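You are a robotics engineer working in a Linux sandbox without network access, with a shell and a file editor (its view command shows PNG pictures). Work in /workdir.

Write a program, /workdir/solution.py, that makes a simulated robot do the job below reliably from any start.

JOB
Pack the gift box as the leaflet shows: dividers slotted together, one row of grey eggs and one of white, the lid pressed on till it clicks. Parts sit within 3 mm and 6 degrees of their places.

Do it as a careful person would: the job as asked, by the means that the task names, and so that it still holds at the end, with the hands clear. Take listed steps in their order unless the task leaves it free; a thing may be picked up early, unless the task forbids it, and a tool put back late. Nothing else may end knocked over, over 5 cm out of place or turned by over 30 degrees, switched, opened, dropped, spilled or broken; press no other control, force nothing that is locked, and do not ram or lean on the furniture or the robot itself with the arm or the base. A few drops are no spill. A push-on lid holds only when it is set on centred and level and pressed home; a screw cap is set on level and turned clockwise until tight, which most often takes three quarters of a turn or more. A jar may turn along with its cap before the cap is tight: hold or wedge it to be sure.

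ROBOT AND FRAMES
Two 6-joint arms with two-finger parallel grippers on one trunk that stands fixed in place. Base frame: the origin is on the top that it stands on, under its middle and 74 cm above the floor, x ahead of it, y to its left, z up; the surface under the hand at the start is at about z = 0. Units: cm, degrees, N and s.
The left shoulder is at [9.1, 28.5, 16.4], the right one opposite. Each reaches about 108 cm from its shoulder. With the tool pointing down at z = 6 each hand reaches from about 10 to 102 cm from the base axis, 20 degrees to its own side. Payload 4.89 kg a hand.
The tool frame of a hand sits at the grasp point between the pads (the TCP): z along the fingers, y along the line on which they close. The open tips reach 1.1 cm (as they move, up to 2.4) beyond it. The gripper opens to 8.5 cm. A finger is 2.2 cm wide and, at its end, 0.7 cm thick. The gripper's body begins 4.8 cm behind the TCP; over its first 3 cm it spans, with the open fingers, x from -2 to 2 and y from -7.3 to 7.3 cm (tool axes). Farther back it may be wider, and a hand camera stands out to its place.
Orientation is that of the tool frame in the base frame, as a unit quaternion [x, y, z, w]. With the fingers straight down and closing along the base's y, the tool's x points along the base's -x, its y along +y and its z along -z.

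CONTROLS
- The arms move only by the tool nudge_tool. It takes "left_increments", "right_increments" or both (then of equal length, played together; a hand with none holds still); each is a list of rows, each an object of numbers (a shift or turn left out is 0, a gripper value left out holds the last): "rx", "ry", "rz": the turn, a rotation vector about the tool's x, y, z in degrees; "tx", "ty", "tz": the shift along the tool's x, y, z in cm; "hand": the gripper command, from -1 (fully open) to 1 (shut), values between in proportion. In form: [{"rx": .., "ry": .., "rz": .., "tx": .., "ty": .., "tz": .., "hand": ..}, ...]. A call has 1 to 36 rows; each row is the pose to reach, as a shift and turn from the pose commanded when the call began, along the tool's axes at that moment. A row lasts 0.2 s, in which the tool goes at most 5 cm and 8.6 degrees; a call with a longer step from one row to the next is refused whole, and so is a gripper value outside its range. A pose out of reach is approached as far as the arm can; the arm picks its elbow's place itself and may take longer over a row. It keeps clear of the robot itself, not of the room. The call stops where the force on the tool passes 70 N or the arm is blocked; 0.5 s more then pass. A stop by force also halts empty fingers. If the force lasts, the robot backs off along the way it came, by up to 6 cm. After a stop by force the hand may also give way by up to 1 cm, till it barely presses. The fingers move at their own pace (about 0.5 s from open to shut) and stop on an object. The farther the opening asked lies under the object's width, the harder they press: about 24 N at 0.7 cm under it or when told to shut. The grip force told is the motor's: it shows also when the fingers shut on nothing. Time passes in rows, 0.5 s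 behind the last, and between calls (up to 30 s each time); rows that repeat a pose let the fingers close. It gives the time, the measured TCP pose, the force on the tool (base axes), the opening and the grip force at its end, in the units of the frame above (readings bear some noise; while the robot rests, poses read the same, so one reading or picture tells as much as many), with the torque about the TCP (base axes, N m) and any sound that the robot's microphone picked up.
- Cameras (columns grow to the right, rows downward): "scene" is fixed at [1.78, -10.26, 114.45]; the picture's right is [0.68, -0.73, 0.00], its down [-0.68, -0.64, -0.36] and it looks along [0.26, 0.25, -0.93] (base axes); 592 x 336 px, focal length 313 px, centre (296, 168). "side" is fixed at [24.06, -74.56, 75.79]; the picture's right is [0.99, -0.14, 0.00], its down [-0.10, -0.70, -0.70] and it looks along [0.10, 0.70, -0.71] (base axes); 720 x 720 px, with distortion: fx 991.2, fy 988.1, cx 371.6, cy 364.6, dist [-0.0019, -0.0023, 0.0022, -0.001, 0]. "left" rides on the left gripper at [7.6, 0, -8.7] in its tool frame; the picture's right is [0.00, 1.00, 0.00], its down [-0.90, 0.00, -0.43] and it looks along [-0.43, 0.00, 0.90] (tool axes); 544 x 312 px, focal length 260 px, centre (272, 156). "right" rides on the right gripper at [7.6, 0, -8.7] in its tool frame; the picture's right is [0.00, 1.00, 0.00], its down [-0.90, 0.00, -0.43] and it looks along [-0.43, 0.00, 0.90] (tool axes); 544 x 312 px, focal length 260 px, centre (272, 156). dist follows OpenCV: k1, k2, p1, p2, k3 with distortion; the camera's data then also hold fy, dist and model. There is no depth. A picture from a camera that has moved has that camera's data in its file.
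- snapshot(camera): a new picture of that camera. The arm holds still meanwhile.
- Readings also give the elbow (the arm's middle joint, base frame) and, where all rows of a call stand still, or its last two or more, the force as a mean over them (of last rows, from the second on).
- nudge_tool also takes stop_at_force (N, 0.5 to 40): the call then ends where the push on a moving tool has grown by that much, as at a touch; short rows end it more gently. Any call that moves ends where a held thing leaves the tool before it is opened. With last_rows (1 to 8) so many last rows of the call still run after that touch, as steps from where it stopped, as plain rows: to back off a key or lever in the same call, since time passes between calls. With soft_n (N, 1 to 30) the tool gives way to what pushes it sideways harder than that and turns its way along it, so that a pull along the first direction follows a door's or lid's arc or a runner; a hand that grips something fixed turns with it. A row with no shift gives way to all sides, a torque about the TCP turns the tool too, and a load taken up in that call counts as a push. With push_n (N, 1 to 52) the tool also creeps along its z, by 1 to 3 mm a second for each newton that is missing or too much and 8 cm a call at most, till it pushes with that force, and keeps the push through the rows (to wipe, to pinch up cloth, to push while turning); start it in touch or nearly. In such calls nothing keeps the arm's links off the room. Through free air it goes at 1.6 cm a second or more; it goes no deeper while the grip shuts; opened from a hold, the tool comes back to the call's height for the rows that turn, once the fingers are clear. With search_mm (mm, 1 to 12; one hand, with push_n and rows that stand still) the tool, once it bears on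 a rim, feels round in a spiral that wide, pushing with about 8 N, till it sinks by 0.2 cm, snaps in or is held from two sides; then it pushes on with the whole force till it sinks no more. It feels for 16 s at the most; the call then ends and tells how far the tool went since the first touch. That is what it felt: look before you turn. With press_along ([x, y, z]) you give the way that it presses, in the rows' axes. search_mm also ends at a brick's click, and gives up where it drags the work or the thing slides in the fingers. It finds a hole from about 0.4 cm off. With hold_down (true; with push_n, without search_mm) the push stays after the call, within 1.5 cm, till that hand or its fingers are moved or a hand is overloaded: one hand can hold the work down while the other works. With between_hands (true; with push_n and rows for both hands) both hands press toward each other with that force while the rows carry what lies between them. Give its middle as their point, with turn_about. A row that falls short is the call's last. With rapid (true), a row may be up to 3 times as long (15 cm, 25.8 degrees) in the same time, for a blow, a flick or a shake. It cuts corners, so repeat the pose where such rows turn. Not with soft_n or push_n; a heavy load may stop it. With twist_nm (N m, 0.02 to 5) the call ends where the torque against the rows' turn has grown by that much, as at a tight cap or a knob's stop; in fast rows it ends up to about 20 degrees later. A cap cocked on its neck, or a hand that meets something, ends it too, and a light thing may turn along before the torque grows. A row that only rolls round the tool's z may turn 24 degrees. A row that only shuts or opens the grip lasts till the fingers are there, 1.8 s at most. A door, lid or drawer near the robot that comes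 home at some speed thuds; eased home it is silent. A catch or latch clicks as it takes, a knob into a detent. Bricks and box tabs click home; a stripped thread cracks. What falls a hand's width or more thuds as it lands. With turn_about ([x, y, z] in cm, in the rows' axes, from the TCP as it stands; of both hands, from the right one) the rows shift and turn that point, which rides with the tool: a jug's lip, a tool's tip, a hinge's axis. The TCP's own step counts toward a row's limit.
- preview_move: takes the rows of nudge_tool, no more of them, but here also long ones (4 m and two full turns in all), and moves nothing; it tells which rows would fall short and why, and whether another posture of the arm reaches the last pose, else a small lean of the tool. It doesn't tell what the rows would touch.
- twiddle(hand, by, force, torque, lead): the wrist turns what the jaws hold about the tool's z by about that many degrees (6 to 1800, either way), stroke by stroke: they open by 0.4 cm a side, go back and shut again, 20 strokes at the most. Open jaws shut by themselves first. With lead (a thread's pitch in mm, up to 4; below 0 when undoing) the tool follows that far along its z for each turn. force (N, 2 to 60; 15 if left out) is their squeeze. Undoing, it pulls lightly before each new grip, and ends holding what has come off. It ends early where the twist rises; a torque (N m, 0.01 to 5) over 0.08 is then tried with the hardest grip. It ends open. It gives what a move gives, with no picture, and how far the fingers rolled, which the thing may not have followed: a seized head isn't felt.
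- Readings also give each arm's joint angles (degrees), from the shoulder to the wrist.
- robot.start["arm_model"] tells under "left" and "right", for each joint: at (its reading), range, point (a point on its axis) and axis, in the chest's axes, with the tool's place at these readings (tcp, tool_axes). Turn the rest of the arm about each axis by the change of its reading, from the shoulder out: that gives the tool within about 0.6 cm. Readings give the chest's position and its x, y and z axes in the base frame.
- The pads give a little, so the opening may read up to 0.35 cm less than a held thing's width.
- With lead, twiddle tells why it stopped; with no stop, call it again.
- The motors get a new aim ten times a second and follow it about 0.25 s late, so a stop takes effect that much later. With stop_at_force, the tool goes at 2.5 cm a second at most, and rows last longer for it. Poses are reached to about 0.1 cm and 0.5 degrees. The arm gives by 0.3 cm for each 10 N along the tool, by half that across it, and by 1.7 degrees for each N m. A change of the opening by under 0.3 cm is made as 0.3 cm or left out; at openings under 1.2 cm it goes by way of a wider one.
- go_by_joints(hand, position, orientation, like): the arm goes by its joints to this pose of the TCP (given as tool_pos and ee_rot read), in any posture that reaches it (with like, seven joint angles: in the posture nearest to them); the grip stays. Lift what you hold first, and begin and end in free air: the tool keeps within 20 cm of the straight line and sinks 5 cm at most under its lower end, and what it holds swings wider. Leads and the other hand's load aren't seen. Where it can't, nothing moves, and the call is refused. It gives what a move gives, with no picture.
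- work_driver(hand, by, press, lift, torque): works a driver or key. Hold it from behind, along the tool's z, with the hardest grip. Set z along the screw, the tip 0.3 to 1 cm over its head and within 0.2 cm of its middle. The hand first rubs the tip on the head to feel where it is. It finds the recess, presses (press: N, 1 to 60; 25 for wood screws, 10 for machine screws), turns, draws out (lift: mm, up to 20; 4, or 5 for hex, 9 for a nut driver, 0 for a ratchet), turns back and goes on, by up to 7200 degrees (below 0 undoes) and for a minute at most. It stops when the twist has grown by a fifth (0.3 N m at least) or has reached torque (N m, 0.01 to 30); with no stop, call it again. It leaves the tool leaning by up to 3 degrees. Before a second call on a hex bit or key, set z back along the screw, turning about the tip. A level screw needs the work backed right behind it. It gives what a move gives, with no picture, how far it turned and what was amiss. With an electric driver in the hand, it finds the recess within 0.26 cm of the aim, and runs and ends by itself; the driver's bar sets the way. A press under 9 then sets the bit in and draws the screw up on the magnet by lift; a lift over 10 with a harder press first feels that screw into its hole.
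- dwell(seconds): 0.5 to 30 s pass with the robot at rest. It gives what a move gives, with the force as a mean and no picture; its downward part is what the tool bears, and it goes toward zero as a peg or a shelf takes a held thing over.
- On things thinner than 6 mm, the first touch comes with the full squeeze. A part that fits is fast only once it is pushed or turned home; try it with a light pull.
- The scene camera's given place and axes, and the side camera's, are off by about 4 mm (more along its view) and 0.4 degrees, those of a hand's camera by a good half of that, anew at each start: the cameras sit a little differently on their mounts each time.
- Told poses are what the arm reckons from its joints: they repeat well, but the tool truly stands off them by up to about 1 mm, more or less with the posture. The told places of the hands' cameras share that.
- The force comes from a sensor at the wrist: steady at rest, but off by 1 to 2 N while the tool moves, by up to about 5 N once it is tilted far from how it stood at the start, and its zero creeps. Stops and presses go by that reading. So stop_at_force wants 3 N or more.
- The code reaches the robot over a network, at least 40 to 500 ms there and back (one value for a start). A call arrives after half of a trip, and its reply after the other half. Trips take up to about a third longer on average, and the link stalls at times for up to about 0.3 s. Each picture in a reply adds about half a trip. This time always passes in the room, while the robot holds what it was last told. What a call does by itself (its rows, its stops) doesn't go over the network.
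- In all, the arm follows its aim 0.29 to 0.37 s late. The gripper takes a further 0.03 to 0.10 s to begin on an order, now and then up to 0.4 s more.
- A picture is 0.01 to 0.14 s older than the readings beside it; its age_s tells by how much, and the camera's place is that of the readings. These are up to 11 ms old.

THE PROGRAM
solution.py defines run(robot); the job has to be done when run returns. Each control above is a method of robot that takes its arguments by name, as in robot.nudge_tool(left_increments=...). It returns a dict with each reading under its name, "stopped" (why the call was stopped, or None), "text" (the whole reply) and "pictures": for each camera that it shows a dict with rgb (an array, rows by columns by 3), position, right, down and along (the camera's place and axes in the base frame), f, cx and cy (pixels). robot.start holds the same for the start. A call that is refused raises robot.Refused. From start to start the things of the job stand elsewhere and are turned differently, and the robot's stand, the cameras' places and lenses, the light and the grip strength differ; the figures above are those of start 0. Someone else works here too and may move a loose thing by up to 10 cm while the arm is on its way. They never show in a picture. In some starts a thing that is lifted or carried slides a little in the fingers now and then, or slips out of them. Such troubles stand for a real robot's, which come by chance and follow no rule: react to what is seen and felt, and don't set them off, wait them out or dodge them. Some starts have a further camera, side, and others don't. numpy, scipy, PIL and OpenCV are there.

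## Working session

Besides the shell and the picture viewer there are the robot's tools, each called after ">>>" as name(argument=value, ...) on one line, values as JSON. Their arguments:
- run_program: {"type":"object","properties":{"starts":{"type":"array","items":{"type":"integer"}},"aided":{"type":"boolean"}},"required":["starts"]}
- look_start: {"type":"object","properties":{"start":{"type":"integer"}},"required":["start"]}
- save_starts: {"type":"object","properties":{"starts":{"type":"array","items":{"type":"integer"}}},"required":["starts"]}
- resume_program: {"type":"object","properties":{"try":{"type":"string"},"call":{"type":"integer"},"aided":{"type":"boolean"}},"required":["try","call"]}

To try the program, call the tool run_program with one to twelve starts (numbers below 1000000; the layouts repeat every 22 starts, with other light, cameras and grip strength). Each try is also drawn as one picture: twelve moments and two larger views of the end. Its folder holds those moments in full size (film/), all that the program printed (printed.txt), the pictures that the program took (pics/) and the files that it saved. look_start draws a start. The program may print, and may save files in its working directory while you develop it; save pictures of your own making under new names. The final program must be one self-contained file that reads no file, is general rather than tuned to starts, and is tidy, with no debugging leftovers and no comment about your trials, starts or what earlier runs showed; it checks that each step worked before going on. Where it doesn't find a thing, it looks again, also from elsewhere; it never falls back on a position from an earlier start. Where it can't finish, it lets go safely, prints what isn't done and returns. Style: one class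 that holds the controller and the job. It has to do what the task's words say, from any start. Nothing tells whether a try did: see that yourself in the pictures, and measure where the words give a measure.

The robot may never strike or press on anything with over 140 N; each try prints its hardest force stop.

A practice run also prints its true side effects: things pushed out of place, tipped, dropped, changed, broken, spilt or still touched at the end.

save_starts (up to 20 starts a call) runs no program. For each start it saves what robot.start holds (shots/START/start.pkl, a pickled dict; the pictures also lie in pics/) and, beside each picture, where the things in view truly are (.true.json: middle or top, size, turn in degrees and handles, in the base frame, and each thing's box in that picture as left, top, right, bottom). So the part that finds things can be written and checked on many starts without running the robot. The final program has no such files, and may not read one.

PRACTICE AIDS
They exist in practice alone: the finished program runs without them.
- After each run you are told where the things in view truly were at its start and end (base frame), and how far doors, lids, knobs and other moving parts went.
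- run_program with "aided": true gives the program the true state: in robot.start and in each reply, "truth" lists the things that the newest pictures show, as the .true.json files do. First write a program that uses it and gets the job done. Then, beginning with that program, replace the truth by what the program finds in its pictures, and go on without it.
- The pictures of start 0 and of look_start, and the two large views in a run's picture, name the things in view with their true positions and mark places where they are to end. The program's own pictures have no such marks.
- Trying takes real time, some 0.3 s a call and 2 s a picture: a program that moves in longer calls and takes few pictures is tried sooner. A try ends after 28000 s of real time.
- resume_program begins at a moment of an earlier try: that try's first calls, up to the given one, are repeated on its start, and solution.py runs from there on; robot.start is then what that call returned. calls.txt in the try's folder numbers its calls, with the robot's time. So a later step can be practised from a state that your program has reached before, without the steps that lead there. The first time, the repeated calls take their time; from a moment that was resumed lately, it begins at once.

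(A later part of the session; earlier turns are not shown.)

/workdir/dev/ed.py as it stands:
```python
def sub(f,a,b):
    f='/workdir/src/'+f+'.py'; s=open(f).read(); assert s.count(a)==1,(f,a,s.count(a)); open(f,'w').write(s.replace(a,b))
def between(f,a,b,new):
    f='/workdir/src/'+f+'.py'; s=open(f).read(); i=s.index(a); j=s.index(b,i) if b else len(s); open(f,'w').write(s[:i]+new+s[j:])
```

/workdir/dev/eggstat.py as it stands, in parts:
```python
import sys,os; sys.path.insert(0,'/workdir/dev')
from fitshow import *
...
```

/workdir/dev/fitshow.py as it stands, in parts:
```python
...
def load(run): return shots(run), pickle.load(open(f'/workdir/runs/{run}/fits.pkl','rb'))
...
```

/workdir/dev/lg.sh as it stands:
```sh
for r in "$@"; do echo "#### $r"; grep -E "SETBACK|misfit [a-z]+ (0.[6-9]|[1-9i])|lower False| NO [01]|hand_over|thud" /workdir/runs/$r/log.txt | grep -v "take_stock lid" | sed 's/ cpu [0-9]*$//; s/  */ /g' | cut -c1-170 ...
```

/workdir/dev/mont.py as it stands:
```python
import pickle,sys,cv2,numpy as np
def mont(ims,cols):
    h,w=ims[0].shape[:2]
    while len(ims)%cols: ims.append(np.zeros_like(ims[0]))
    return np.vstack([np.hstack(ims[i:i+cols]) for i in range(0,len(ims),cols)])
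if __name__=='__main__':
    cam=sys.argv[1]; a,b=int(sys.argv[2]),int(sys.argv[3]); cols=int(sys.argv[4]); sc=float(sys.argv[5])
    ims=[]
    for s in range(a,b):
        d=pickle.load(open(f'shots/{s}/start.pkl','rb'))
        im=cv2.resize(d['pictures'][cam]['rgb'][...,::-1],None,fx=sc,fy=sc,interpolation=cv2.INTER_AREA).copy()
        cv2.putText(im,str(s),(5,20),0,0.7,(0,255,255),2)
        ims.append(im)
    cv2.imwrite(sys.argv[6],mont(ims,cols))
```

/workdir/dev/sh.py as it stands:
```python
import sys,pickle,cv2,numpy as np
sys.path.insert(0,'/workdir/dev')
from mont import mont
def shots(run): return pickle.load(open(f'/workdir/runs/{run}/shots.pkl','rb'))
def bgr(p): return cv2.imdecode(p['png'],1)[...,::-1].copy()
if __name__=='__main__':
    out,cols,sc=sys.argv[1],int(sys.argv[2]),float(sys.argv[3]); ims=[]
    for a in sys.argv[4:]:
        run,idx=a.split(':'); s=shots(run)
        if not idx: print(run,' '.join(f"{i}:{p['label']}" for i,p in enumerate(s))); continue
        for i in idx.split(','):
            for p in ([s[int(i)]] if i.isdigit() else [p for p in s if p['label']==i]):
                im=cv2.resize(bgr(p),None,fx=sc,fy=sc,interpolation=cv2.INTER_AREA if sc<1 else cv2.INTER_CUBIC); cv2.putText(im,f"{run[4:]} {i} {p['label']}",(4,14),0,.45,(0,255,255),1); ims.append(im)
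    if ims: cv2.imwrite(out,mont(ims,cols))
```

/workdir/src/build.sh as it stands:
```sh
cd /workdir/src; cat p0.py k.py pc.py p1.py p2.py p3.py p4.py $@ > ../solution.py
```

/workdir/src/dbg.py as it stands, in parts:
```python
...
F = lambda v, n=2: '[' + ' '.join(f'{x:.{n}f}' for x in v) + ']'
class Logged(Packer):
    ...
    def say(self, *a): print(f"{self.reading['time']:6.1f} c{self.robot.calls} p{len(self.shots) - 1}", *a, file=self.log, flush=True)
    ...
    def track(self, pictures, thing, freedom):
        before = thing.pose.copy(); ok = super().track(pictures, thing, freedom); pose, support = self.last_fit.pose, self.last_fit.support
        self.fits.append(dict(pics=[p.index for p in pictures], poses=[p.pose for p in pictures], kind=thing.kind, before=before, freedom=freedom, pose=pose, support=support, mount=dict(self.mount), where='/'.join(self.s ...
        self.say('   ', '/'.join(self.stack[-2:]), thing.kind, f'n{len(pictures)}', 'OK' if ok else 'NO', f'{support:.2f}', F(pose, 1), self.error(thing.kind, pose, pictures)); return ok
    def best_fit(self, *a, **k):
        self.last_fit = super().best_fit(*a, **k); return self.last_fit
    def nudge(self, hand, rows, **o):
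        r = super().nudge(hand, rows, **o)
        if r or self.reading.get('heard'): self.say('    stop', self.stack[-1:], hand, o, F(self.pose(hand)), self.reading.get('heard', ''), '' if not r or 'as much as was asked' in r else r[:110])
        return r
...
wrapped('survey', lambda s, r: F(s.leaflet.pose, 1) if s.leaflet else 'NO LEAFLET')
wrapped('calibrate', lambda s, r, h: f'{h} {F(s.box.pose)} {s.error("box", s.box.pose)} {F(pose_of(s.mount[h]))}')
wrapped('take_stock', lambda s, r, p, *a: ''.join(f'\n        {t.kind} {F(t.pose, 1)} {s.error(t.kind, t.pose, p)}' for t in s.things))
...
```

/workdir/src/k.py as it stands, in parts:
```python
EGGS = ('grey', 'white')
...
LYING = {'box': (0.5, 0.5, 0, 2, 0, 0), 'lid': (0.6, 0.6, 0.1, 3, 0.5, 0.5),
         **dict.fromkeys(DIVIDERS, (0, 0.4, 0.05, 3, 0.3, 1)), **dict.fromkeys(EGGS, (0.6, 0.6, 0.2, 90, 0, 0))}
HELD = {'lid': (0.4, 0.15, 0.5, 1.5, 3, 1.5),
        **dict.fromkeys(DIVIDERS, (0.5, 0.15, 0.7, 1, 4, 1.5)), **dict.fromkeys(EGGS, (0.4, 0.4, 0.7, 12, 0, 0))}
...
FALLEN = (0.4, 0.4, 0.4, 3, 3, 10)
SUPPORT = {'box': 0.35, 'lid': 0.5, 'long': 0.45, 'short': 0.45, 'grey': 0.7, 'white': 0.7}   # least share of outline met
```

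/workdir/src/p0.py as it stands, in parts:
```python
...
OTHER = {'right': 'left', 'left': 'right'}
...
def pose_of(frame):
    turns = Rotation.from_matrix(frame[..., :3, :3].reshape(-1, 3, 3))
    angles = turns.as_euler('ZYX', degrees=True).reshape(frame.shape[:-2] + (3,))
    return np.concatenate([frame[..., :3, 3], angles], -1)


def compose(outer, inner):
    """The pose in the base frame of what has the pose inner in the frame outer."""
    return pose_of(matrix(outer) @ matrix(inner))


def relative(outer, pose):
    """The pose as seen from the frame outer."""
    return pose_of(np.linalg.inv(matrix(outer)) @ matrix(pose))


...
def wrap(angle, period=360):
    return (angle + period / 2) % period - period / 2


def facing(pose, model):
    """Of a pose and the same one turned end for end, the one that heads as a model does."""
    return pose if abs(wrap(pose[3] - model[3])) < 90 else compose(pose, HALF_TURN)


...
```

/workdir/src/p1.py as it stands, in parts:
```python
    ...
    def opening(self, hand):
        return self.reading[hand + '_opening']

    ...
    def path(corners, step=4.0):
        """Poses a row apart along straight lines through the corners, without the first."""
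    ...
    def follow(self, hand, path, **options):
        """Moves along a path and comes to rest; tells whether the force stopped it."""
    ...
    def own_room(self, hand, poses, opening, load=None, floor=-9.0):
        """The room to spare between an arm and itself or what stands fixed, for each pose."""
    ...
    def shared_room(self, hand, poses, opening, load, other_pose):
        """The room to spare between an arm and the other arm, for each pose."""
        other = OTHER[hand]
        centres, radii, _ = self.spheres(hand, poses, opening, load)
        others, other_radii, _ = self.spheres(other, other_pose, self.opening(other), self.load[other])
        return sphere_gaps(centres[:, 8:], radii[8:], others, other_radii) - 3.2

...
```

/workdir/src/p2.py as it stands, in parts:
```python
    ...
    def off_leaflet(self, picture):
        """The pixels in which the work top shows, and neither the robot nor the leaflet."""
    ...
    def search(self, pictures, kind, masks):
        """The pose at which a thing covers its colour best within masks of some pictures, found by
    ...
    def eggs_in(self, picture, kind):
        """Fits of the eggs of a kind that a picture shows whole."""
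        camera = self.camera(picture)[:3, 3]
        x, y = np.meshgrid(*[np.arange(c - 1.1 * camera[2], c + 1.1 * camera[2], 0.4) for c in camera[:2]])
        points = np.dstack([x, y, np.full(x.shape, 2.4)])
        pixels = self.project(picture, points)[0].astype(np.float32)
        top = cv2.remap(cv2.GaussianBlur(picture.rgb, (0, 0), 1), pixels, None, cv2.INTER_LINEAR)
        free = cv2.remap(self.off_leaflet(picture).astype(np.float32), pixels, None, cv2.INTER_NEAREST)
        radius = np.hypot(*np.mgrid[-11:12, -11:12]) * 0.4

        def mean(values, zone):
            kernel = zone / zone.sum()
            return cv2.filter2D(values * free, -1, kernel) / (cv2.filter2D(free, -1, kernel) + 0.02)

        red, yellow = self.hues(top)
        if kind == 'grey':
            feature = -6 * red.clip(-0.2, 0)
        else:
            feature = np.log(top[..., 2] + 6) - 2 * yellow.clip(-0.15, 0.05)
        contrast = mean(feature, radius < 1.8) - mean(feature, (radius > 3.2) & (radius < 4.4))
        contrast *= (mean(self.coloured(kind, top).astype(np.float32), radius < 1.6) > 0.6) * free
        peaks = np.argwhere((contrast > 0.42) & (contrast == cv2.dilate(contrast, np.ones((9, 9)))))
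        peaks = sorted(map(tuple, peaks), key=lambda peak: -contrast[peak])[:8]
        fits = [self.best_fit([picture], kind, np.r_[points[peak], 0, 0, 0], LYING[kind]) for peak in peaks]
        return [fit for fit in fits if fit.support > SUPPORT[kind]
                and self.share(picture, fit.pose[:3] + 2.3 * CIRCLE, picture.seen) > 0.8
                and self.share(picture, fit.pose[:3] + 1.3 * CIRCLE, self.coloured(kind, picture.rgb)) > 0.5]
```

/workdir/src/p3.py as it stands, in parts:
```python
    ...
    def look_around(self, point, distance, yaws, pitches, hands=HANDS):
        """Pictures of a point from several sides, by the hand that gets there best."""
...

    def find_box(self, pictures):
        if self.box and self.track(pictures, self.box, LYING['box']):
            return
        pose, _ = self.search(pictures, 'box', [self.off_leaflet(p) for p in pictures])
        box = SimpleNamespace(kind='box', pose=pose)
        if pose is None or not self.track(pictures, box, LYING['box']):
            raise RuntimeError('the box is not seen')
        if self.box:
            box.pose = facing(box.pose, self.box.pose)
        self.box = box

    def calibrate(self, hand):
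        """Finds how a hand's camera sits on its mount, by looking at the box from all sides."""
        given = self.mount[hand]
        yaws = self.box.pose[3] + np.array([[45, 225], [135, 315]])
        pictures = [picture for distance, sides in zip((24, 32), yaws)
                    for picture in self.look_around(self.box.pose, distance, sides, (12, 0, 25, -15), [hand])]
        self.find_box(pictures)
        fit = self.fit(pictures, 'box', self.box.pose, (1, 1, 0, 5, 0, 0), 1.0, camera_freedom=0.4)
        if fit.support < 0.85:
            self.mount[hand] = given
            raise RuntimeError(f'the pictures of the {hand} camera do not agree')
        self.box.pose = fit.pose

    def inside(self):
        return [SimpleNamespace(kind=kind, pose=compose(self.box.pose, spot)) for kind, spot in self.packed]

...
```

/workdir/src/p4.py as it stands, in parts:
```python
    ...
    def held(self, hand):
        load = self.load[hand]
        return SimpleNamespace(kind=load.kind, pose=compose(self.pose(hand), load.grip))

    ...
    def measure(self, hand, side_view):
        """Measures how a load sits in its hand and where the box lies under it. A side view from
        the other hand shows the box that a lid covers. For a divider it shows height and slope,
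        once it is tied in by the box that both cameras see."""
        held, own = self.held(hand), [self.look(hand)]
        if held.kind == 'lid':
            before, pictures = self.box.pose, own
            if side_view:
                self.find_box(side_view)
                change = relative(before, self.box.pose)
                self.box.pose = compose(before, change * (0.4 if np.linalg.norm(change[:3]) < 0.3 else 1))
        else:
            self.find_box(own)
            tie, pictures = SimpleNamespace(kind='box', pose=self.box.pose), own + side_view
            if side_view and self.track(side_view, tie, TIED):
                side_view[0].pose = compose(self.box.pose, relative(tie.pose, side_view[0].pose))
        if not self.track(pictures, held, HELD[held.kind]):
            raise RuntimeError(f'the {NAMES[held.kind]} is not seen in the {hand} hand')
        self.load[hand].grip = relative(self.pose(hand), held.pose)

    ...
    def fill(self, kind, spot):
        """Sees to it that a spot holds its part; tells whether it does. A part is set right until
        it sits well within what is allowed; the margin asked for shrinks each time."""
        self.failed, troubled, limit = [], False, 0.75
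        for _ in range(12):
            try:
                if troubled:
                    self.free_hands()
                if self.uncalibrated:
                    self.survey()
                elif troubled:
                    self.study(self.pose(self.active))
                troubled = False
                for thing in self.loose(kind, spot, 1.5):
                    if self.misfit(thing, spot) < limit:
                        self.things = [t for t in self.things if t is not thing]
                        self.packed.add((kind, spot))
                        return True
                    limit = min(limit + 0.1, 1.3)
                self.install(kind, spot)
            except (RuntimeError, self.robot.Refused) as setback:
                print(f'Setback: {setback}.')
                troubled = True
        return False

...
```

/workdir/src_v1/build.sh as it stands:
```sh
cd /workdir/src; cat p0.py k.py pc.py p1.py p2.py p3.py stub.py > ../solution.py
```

View /tmp/a.png

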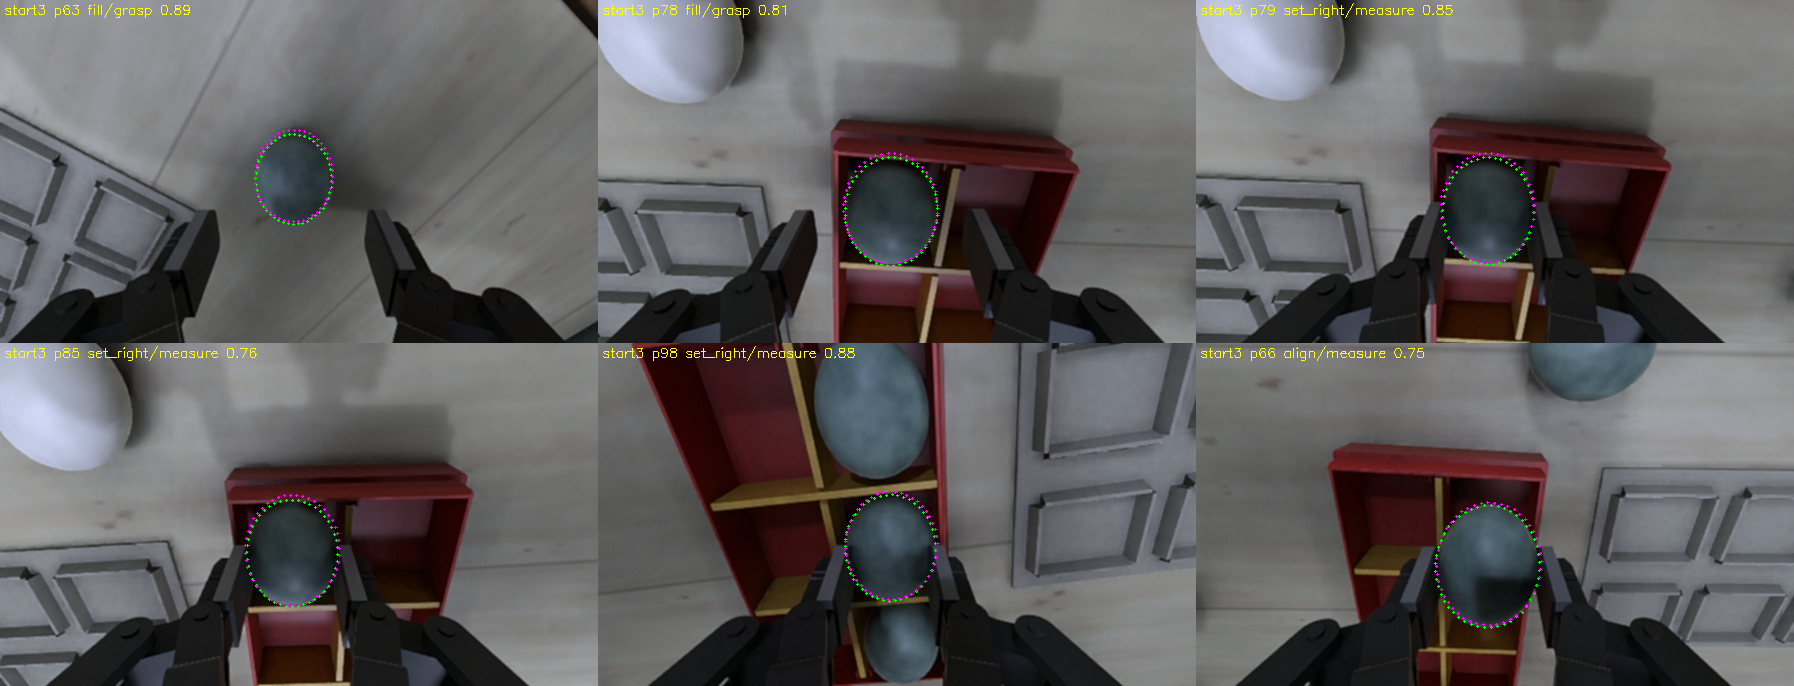

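```bash
cd /workdir && python - <<'E'
import sys; sys.path.insert(0,'/workdir/dev')
from ed import *
sub('p2',"if fit.support > SUPPORT[kind]\n","if fit.support > 0.7\n")
sub('k',"'grey': 0.7, 'white': 0.7","'grey': 0.6, 'white': 0.6")
sub('p4',"        if not self.track(pictures, held, HELD[held.kind]):","        if not self.track(pictures, held, HELD[held.kind]) and held.kind not in EGGS:")
between('p3','    def find_box','    def inside','''    def spot_box(self, pictures):
        """The box, roughly, from its colour in some pictures."""
        pose, _ = self.search(pictures, 'box', [self.off_leaflet(picture) for picture in pictures])
        if pose is None:
            raise RuntimeError('the box is not seen')
        return SimpleNamespace(kind='box', pose=facing(pose, self.box.pose) if self.box else pose)

    def find_box(self, pictures):
        if not self.track(pictures, self.box, LYING['box']):
            box = self.spot_box(pictures)
            if not self.track(pictures, box, LYING['box']):
                raise RuntimeError('the box is not seen clearly')
            self.box = box

    def calibrate(self, hand):
        """Finds how a hand's camera sits on its mount, by looking at the box from all sides."""
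        given = self.mount[hand]
        yaws = self.box.pose[3] + np.array([[45, 225], [135, 315]])
        pictures = [picture for distance, sides in zip((24, 32), yaws)
                    for picture in self.look_around(self.box.pose, distance, sides, (12, 0, 25, -15), [hand])]
        for start in (self.box, self.spot_box(pictures)):
            fit = self.fit(pictures, 'box', start.pose, (1, 1, 0, 5, 0, 0), 1.2, camera_freedom=0.4)
            if fit.support > 0.8:
                self.box.pose = fit.pose
                return
            self.mount[hand] = given
        raise RuntimeError(f'the pictures of the {hand} camera do not agree')

''')
sub('p3','''        self.find_box(pictures)
        while self.uncalibrated:
            self.calibrate(self.uncalibrated[-1])
            self.uncalibrated.pop()
''','''        self.box = self.box or self.spot_box(pictures)
        while self.uncalibrated:
            self.calibrate(self.uncalibrated[-1])
            self.uncalibrated.pop()
        self.find_box(pictures)
''')
sub('p3',"        self.box = self.box or self.spot_box(pictures)\n","        if self.uncalibrated:\n            self.box = self.spot_box(pictures)\n")
sub('dbg',"    def nudge(self",'''    def follow(self, hand, path, **o):
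        start = self.pose(hand)
        try: return super().follow(hand, path, **o)
        except RuntimeError as e:
            if 'short' in str(e) and 'fell' in str(e):
                here = self.pose(hand); st = self.opening(hand), self.load[hand]; k = np.linalg.norm(path[:, :3] - here[:3], axis=1).argmin(); P = path[k:k + 3]
                self.say('    SHORT', hand, 'from', F(start, 0), 'to', F(path[-1], 0), 'at', F(here, 0), 'other', F(self.pose(OTHER[hand]), 0), 'own', F(self.own_room(hand, P, *st)), 'shared', F(self.shared_room(hand, P, *st, self.pose(OTHER[hand]))),
                         self.reading[hand + '_joint angles'], self.reading[OTHER[hand] + '_joint angles'], repr(self.reading['text'][:300]))
            raise
    def nudge(self''')
sub('dbg',"{F(pose_of(s.mount[h]))}')","{F(pose_of(s.mount[h]))} support {s.last_plain.support:.2f}')")
sub('dbg',"    def best_fit(self","    def fit(self, *a, **k):\n        self.last_plain = super().fit(*a, **k); return self.last_plain\n    def best_fit(self")
E
sed -i 's/SETBACK|/SETBACK|SHORT|/; s/cut -c1-170/cut -c1-${W:-170}/' dev/lg.sh; sh src/build.sh dbg.py; python -c "import solution"
```

```text
(no output)
```

>>> run_program(starts=[2,4,6,7,9,10], aided=true)

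```text
start 2: the program ran to its end; ended at 787 s after 380 calls; force stops 0; side effects: none; picture: runs/013_start2/film.png
truly, at the start (base frame, cm): gift box middle [39.0, -0.1, 1.7], turned 87.0 degrees; long divider middle [50.4, -20.6, 2.4], turned -101.0 degrees; short divider middle [42.1, -19.0, 2.4], turned -101.0 degrees; short divider middle [46.2, -19.8, 2.4], turned -101.0 degrees; grey duck egg middle [28.0, 28.0, 2.7], turned 28.0 degrees; grey duck egg middle [50.1, 33.3, 2.3], turned -168.0 degrees; grey duck egg middle [48.8, 21.1, 2.3], turned 85.0 degrees; white duck egg middle [25.9, 2.3, 2.3], turned -21.0 degrees; white duck egg middle [34.3, 44.3, 2.3], turned 149.0 degrees; white duck egg middle [18.8, 10.7, 2.3], turned -26.0 degrees; clear lid middle [20.9, -23.4, 3.1], turned 30.0 degrees; leaflet middle [64.4, 5.3, 13.3], turned -90.0 degrees; divider stand middle [46.2, -19.8, 1.0], turned -101.0 degrees; egg flat middle [32.2, 27.0, 0.6], turned -90.0 degrees
truly, at the end (base frame, cm): gift box middle [38.9, 0.0, 1.7], turned 86.0 degrees; long divider middle [38.9, 0.0, 1.8], turned -94.0 degrees; short divider middle [39.1, 3.1, 1.8], turned 176.0 degrees; short divider middle [38.8, -3.1, 1.8], turned 177.0 degrees; grey duck egg middle [36.6, 6.5, 2.7], turned 86.0 degrees; grey duck egg middle [35.8, -6.1, 2.7], turned -94.0 degrees; grey duck egg middle [36.3, 0.2, 2.7], turned 87.0 degrees; white duck egg middle [42.0, 6.0, 2.7], turned -97.0 degrees; white duck egg middle [41.5, 0.0, 2.7], turned 86.0 degrees; white duck egg middle [41.2, -6.5, 2.7], turned -96.0 degrees; clear lid middle [38.9, 0.0, 5.1], turned 86.0 degrees; divider stand middle [46.4, -19.8, 1.0], turned -100.0 degrees; egg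 flat middle [32.2, 27.0, 0.6], turned -90.0 degrees; leaflet middle [64.4, 5.3, 13.3], turned -90.0 degrees

start 4: the program ran to its end; ended at 834 s after 354 calls; force stops 0; side effects: none; picture: runs/013_start4/film.png
truly, at the start (base frame, cm): gift box middle [32.9, -3.8, 1.7], turned -88.0 degrees; long divider middle [48.7, -21.2, 2.4], turned -75.0 degrees; short divider middle [40.6, -23.5, 2.4], turned -75.0 degrees; short divider middle [44.7, -22.4, 2.4], turned -75.0 degrees; grey duck egg middle [19.4, 0.9, 2.3], turned 96.0 degrees; grey duck egg middle [45.6, 11.1, 2.3], turned -59.0 degrees; grey duck egg middle [32.7, 46.7, 2.3], turned -81.0 degrees; white duck egg middle [9.9, 17.6, 2.3], turned -168.0 degrees; white duck egg middle [11.1, 6.9, 2.3], turned -62.0 degrees; white duck egg middle [46.2, -0.2, 2.3], turned -105.0 degrees; clear lid middle [10.0, -16.5, 3.1], turned 28.0 degrees; leaflet middle [63.2, 0.8, 13.3], turned -90.0 degrees; divider stand middle [44.7, -22.4, 1.0], turned -75.0 degrees; egg flat middle [32.2, 27.0, 0.6], turned -90.0 degrees
truly, at the end (base frame, cm): gift box middle [33.0, -3.8, 1.7], turned -87.0 degrees; long divider middle [33.0, -3.7, 1.8], turned -87.0 degrees; short divider middle [33.1, -6.9, 1.8], turned 2.0 degrees; short divider middle [32.8, -0.6, 1.8], turned 2.0 degrees; grey duck egg middle [36.0, -9.9, 2.7], turned 93.0 degrees; grey duck egg middle [35.4, 2.5, 2.7], turned -85.0 degrees; grey duck egg middle [35.5, -3.7, 2.7], turned -89.0 degrees; white duck egg middle [30.6, -10.2, 2.7], turned -88.0 degrees; white duck egg middle [30.3, -4.0, 2.7], turned -87.0 degrees; white duck egg middle [30.1, 2.3, 2.7], turned -87.0 degrees; clear lid middle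 [33.0, -3.8, 5.1], turned 92.0 degrees; divider stand middle [44.7, -22.4, 1.0], turned -75.0 degrees; egg flat middle [32.2, 27.0, 0.6], turned -90.0 degrees; leaflet middle [63.2, 0.8, 13.3], turned -90.0 degrees

start 6: the program ran to its end; ended at 841 s after 372 calls; force stops 0; side effects: none; picture: runs/013_start6/film.png
truly, at the start (base frame, cm): gift box middle [23.2, -3.3, 1.7], turned -1.0 degrees; long divider middle [49.6, -18.3, 2.4], turned -79.0 degrees; short divider middle [41.4, -19.9, 2.4], turned -79.0 degrees; short divider middle [45.5, -19.1, 2.4], turned -79.0 degrees; grey duck egg middle [21.1, 12.4, 2.3], turned -76.0 degrees; grey duck egg middle [19.5, 20.4, 2.3], turned 154.0 degrees; grey duck egg middle [36.4, 28.9, 2.7], turned -101.0 degrees; white duck egg middle [47.6, 23.1, 2.3], turned 55.0 degrees; white duck egg middle [47.5, 36.7, 2.3], turned -167.0 degrees; white duck egg middle [40.5, 0.7, 2.3], turned -159.0 degrees; clear lid middle [22.0, -25.1, 3.1], turned -115.0 degrees; leaflet middle [64.1, 0.0, 13.3], turned -90.0 degrees; divider stand middle [45.5, -19.1, 1.0], turned -79.0 degrees; egg flat middle [33.3, 22.5, 0.6], turned -90.0 degrees
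truly, at the end (base frame, cm): gift box middle [23.1, -3.3, 1.7], turned -2.0 degrees; long divider middle [23.2, -3.3, 1.8], turned -2.0 degrees; short divider middle [20.1, -3.1, 1.8], turned -94.0 degrees; short divider middle [26.4, -3.4, 1.8], turned -92.0 degrees; grey duck egg middle [16.8, -5.7, 2.7], turned -1.0 degrees; grey duck egg middle [29.3, -6.1, 2.7], turned 178.0 degrees; grey duck egg middle [22.8, -6.0, 2.7], turned 179.0 degrees; white duck egg middle [23.2, -0.6, 2.7], turned -2.0 degrees; white duck egg middle [16.9, -0.4, 2.7], turned -2.0 degrees; white duck egg middle [29.4, -0.8, 2.7], turned 179.0 degrees; clear lid middle [23.1, -3.3, 5.1], turned 178.0 degrees; divider stand middle [45.5, -19.1, 1.0], turned -79.0 degrees; egg flat middle [33.3, 22.5, 0.6], turned -90.0 degrees; purple lollipop middle [39.3, 86.0, 5.1], turned -90.0 degrees; orange lollipop middle [34.5, 86.0, 5.1], turned -90.0 degrees; red lollipop middle [29.9, 86.1, 5.1], turned -90.0 degrees

start 7: the program ran to its end; ended at 936 s after 413 calls; force stops 0; side effects: none; picture: runs/013_start7/film.png
truly, at the start (base frame, cm): gift box middle [24.4, -1.5, 1.7], turned 0.0 degrees; long divider middle [40.1, -23.1, 2.4], turned -77.0 degrees; short divider middle [32.0, -24.9, 2.4], turned -77.0 degrees; short divider middle [36.1, -24.0, 2.4], turned -77.0 degrees; grey duck egg middle [5.0, 9.4, 2.3], turned 174.0 degrees; grey duck egg middle [5.2, 17.8, 2.3], turned -167.0 degrees; grey duck egg middle [22.0, 10.4, 2.3], turned -169.0 degrees; white duck egg middle [-4.6, 20.3, 2.3], turned -81.0 degrees; white duck egg middle [40.2, 5.7, 2.3], turned -169.0 degrees; white duck egg middle [36.8, 19.8, 2.3], turned -60.0 degrees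; clear lid middle [7.3, -18.1, 3.1], turned 163.0 degrees; leaflet middle [54.5, 1.0, 13.3], turned -90.0 degrees; divider stand middle [36.1, -24.0, 1.0], turned -77.0 degrees; egg flat middle [22.2, 27.0, 0.6], turned -90.0 degrees
truly, at the end (base frame, cm): gift box middle [24.2, -1.5, 1.7], turned 0.0 degrees; long divider middle [24.2, -1.5, 1.8], turned 0.0 degrees; short divider middle [21.1, -1.6, 1.8], turned -90.0 degrees; short divider middle [27.4, -1.5, 1.8], turned -90.0 degrees; grey duck egg middle [24.2, 1.1, 2.7], turned 180.0 degrees; grey duck egg middle [30.3, 1.1, 2.7], turned -179.0 degrees; grey duck egg middle [17.9, 1.2, 2.7], turned 180.0 degrees; white duck egg middle [24.2, -4.2, 2.7], turned -3.0 degrees; white duck egg middle [17.9, -4.1, 2.7], turned 179.0 degrees; white duck egg middle [30.4, -4.1, 2.7], turned 2.0 degrees; clear lid middle [24.2, -1.5, 5.1], turned 180.0 degrees; divider stand middle [36.1, -24.0, 1.0], turned -77.0 degrees; leaflet middle [54.5, 1.0, 13.3], turned -90.0 degrees; egg flat middle [22.2, 27.0, 0.6], turned -90.0 degrees
Setback: the long divider slipped out of the right hand.

start 9: the program ran to its end; ended at 791 s after 361 calls; force stops 0; side effects: none; picture: runs/013_start9/film.png
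truly, at the start (base frame, cm): gift box middle [40.0, 0.1, 1.7], turned -12.0 degrees; long divider middle [45.7, -21.8, 2.4], turned -83.0 degrees; short divider middle [37.4, -22.9, 2.4], turned -83.0 degrees; short divider middle [41.5, -22.3, 2.4], turned -83.0 degrees; grey duck egg middle [5.3, 16.1, 2.3], turned -96.0 degrees; grey duck egg middle [22.1, 5.9, 2.3], turned 101.0 degrees; grey duck egg middle [51.0, 30.4, 2.3], turned 63.0 degrees; white duck egg middle [35.8, 12.9, 2.3], turned -174.0 degrees; white duck egg middle [47.1, 42.1, 2.3], turned 104.0 degrees; white duck egg middle [45.8, 13.8, 2.3], turned 63.0 degrees; clear lid middle [18.8, -18.6, 3.1], turned -83.0 degrees; leaflet middle [63.4, 0.8, 13.3], turned -91.0 degrees; divider stand middle [41.5, -22.3, 1.0], turned -83.0 degrees; egg flat middle [32.2, 27.0, 0.6], turned -90.0 degrees
truly, at the end (base frame, cm): gift box middle [39.9, 0.1, 1.7], turned -12.0 degrees; long divider middle [39.9, 0.1, 1.8], turned -12.0 degrees; short divider middle [36.8, 0.7, 1.8], turned -102.0 degrees; short divider middle [43.0, -0.6, 1.8], turned -102.0 degrees; grey duck egg middle [40.5, 2.7, 2.7], turned -12.0 degrees; grey duck egg middle [34.3, 3.9, 2.7], turned 169.0 degrees; grey duck egg middle [46.4, 1.4, 2.7], turned -12.0 degrees; white duck egg middle [33.2, -1.4, 2.7], turned 169.0 degrees; white duck egg middle [45.5, -3.8, 2.7], turned 169.0 degrees; white duck egg middle [39.4, -2.5, 2.7], turned -13.0 degrees; clear lid middle [39.9, 0.1, 5.1], turned -12.0 degrees; divider stand middle [41.6, -22.3, 1.0], turned -83.0 degrees; leaflet middle [63.4, 0.8, 13.3], turned -91.0 degrees; egg flat middle [32.2, 27.0, 0.6], turned -90.0 degrees
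Setback: the grey egg slipped out of the right hand.

start 10: the program ran to its end; ended at 977 s after 400 calls; force stops 0; side effects: none; picture: runs/013_start10/film.png
truly, at the start (base frame, cm): gift box middle [19.0, 1.6, 1.7], turned 3.0 degrees; long divider middle [52.2, -18.2, 2.4], turned -103.0 degrees; short divider middle [44.0, -16.3, 2.4], turned -103.0 degrees; short divider middle [48.1, -17.3, 2.4], turned -103.0 degrees; grey duck egg middle [12.8, 21.9, 2.3], turned -121.0 degrees; grey duck egg middle [20.5, 32.2, 2.3], turned 111.0 degrees; grey duck egg middle [42.9, 4.8, 2.3], turned -68.0 degrees; white duck egg middle [45.5, 47.6, 2.3], turned 107.0 degrees; white duck egg middle [34.9, 15.8, 2.3], turned -137.0 degrees; white duck egg middle [44.4, 26.4, 2.3], turned 118.0 degrees; clear lid middle [16.7, -19.6, 3.1], turned -1.0 degrees; leaflet middle [62.3, 14.7, 13.3], turned -92.0 degrees; divider stand middle [48.1, -17.3, 1.0], turned -103.0 degrees; egg flat middle [32.2, 37.0, 0.6], turned -90.0 degrees
truly, at the end (base frame, cm): gift box middle [19.2, 1.6, 1.7], turned 3.0 degrees; long divider middle [19.1, 1.6, 1.8], turned -177.0 degrees; short divider middle [16.0, 1.4, 1.8], turned -87.0 degrees; short divider middle [22.3, 1.8, 1.8], turned -86.0 degrees; grey duck egg middle [19.4, -1.1, 2.7], turned -177.0 degrees; grey duck egg middle [13.0, -1.5, 2.7], turned -176.0 degrees; grey duck egg middle [25.5, -0.7, 2.7], turned 3.0 degrees; white duck egg middle [19.1, 4.2, 2.7], turned -179.0 degrees; white duck egg middle [12.7, 3.9, 2.7], turned 3.0 degrees; white duck egg middle [25.3, 4.6, 2.7], turned -177.0 degrees; clear lid middle [19.2, 1.6, 5.1], turned 3.0 degrees; divider stand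 middle [48.1, -17.3, 1.0], turned -102.0 degrees
```

```bash
cd /workdir && cat > dev/judge.py <<'E'
import sys; sys.path.insert(0,'/workdir/dev')
from offline import *
for run in sys.argv[1:]:
    sh=shots(run); T=[t for t in map(S.true_thing,sh[-1]['reading']['truth']) if t]; b=[t for t in T if t.kind=='box'][0]; out=[]
    for t in T:
        if t.kind in('box','leaflet'): continue
        best=min((S.relative(S.compose(S.compose(b.pose,f),s),t.pose) for k,s in S.SPOTS if k==t.kind for f in (np.zeros(6),S.HALF_TURN)),key=lambda e:np.linalg.norm(e[:3]))
        out.append(f"{t.kind[0]}{np.linalg.norm(best[:3]):.2f}/{abs(S.wrap(best[3],180)):.0f}")
    print(run,len(out),*out)
E
python dev/judge.py $(ls runs | grep -E "^01[123]"); sh dev/lg.sh $(ls runs | grep 013); grep -h "calibrate [lr]" runs/013*/log.txt | sed 's/.*err/err/' | cut -c1-120; ls start0/pics; cat start0/pics/000_scene.json | head -c 1500
```

```text
011_start0 10 l0.14/0 s0.05/1 s0.15/1 g0.15/3 g0.08/0 g0.13/0 w0.12/1 w0.07/2 w0.08/0 l0.00/0
011_start3 10 l0.10/1 s0.03/0 s0.12/0 g0.11/0 g0.16/4 g0.16/1 w0.07/0 w0.05/2 w0.10/0 l0.00/0
012_start1 10 l0.00/0 s0.12/1 s0.03/0 g0.10/1 g0.07/1 g0.16/1 w0.12/1 w0.10/0 w0.09/1 l0.00/0
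012_start11 10 l0.00/0 s0.10/1 s0.03/0 g0.08/5 g0.14/1 g0.11/1 w0.21/0 w0.19/0 w0.07/0 l0.00/0
012_start5 10 l0.00/0 s0.03/0 s0.08/1 g0.08/3 g0.09/0 g0.06/0 w0.12/1 w0.12/2 w0.08/2 l0.00/0
012_start8 10 l0.10/0 s0.09/0 s0.05/1 g0.06/1 g0.08/1 g0.16/0 w0.21/1 w0.06/1 w0.14/0 l0.00/0
013_start10 10 l0.10/0 s0.08/0 s0.04/1 g0.12/0 g0.18/1 g0.10/0 w0.06/2 w0.12/0 w0.08/0 l0.00/0
013_start2 10 l0.00/0 s0.03/0 s0.12/1 g0.15/0 g0.08/0 g0.05/1 w0.09/3 w0.19/0 w0.15/2 l0.00/0
013_start4 10 l0.10/0 s0.07/1 s0.08/1 g0.08/0 g0.15/2 g0.13/2 w0.12/1 w0.12/0 w0.07/0 l0.00/1
013_start6 10 l0.10/0 s0.16/2 s0.17/0 g0.07/1 g0.07/0 g0.23/1 w0.10/0 w0.09/0 w0.12/1 l0.00/0
013_start7 10 l0.00/0 s0.10/0 s0.07/0 g0.05/0 g0.17/1 g0.10/0 w0.09/3 w0.07/1 w0.08/2 l0.00/0
013_start9 10 l0.00/0 s0.06/0 s0.06/0 g0.08/0 g0.08/1 g0.18/0 w0.25/1 w0.07/1 w0.08/1 l0.00/0
#### 013_start10
 453.8 c175 p54 misfit grey 1.01 [-0.04 -0.01 0.29 -173.97 0.00 0.00] true [-0.01 0.01 0.05 6.00]
 552.4 c219 p66 misfit grey 1.03 [-0.07 0.08 0.05 -173.81 0.00 0.00] true [-0.01 0.16 0.05 6.00]
#### 013_start2
 413.6 c198 p64 misfit grey 0.75 [-0.23 -0.02 0.37 3.01 0.00 0.00] true [-0.13 0.01 0.05 3.00]
 534.5 c264 p83 misfit white 0.61 [-0.05 -0.07 0.49 178.27 0.00 0.00] true [-0.07 -0.03 0.05 -2.00]
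#### 013_start4
#### 013_start6
 458.3 c195 p61 misfit grey 0.81 [-0.01 -0.04 0.18 175.13 0.00 0.00] true [0.05 0.00 0.05 -4.00]
 731.2 c325 p100 misfit grey 0.69 [0.18 0.11 0.10 2.07 0.00 0.00] true [0.31 0.09 0.05 1.00]
#### 013_start7
 128.4 c52 p19 SETBACK in ['fill', 'lift'] the long divider slipped out of the right hand
 223.0 c84 p29 fill/hand_over long n2 OK 0.92 [33.0 -11.9 24.0 29.7 -0.1 54.9] err [0.02 0.09 -0.06 -0.33] tilt 56
 227.1 c87 p31 fill/hand_over long n2 OK 0.90 [33.0 -11.9 24.0 29.8 -0.1 54.0] err [0.04 0.06 -0.08 -0.17] tilt 56
 235.7 c91 p31 hand_over [35 -3 34 30 -0 -35] [32 -15 25 30 -0 54]
 602.3 c258 p80 misfit grey 0.98 [0.01 0.07 0.19 -5.89 0.00 0.00] true [0.00 0.18 0.05 -6.00]
#### 013_start9
 415.4 c187 p59 SETBACK in ['fill', 'align'] the grey egg slipped out of the right hand
 446.1 c200 p64 misfit grey 0.73 [-0.19 -0.11 0.21 -0.82 0.00 0.00] true [-0.15 -0.09 0.05 0.00]
 501.9 c225 p71 misfit grey 0.66 [-0.03 0.03 0.18 -176.05 0.00 0.00] true [-0.03 -0.07 0.05 5.00]
 675.1 c312 p98 misfit grey 0.63 [0.06 0.18 0.18 -0.86 0.00 0.00] true [0.05 0.05 0.05 0.00]
 718.5 c330 p104 misfit white 0.62 [0.02 -0.02 0.07 -3.71 0.00 0.00] true [0.05 -0.03 0.05 -1.00]
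err [-0.04 -0.06 0.00 0.37] tilt 0 [-7.57 0.18 9.07 90.12 0.18 154.52] support 1.00 cpu 1
err [0.01 0.03 0.00 0.40] tilt 0 [-7.45 -0.14 8.68 90.08 -0.05 154.34] support 1.00 cpu 1
err [-0.02 0.08 0.00 -0.59] tilt 0 [-7.47 -0.04 8.52 89.97 -0.13 154.33] support 1.00 cpu 1
err [0.01 0.04 0.00 -0.28] tilt 0 [-7.21 0.20 8.57 89.96 0.28 154.69] support 1.00 cpu 1
err [-0.01 -0.06 0.00 0.49] tilt 0 [-7.75 0.22 8.48 89.99 0.09 154.55] support 0.97 cpu 1
err [-0.02 -0.06 0.00 0.34] tilt 0 [-7.56 -0.12 8.36 89.99 0.08 154.50] support 1.00 cpu 1
err [-0.03 -0.02 0.00 -0.31] tilt 0 [-7.70 -0.19 8.79 90.04 0.08 154.64] support 1.00 cpu 1
err [-0.05 0.01 0.00 -0.32] tilt 0 [-7.43 -0.09 8.44 90.07 0.08 154.44] support 1.00 cpu 1
err [-0.07 0.02 0.00 0.03] tilt 0 [-7.45 0.02 8.76 90.03 0.04 154.83] support 1.00 cpu 1
err [-0.05 -0.01 0.00 0.57] tilt 0 [-7.32 0.05 8.56 90.00 0.01 154.63] support 0.98 cpu 1
err [0.02 -0.05 0.00 0.47] tilt 0 [-7.77 0.32 8.58 90.05 -0.07 154.53] support 1.00 cpu 1
err [-0.03 0.07 0.00 0.47] tilt 0 [-7.72 0.03 8.70 90.06 -0.13 154.75] support 0.99 cpu 1
000_left.json
000_left.png
000_right.json
000_right.png
000_scene.json
000_scene.png
000_side.json
000_side.png
{"position": [1.78, -10.26, 114.45], "right": [0.6828, -0.7306, 0.0], "down": [-0.6814, -0.6367, -0.3609], "along": [0.2637, 0.2464, -0.9326], "f": 313.4, "cx": 296.0, "cy": 168.0, "age_s": 0.035}
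```

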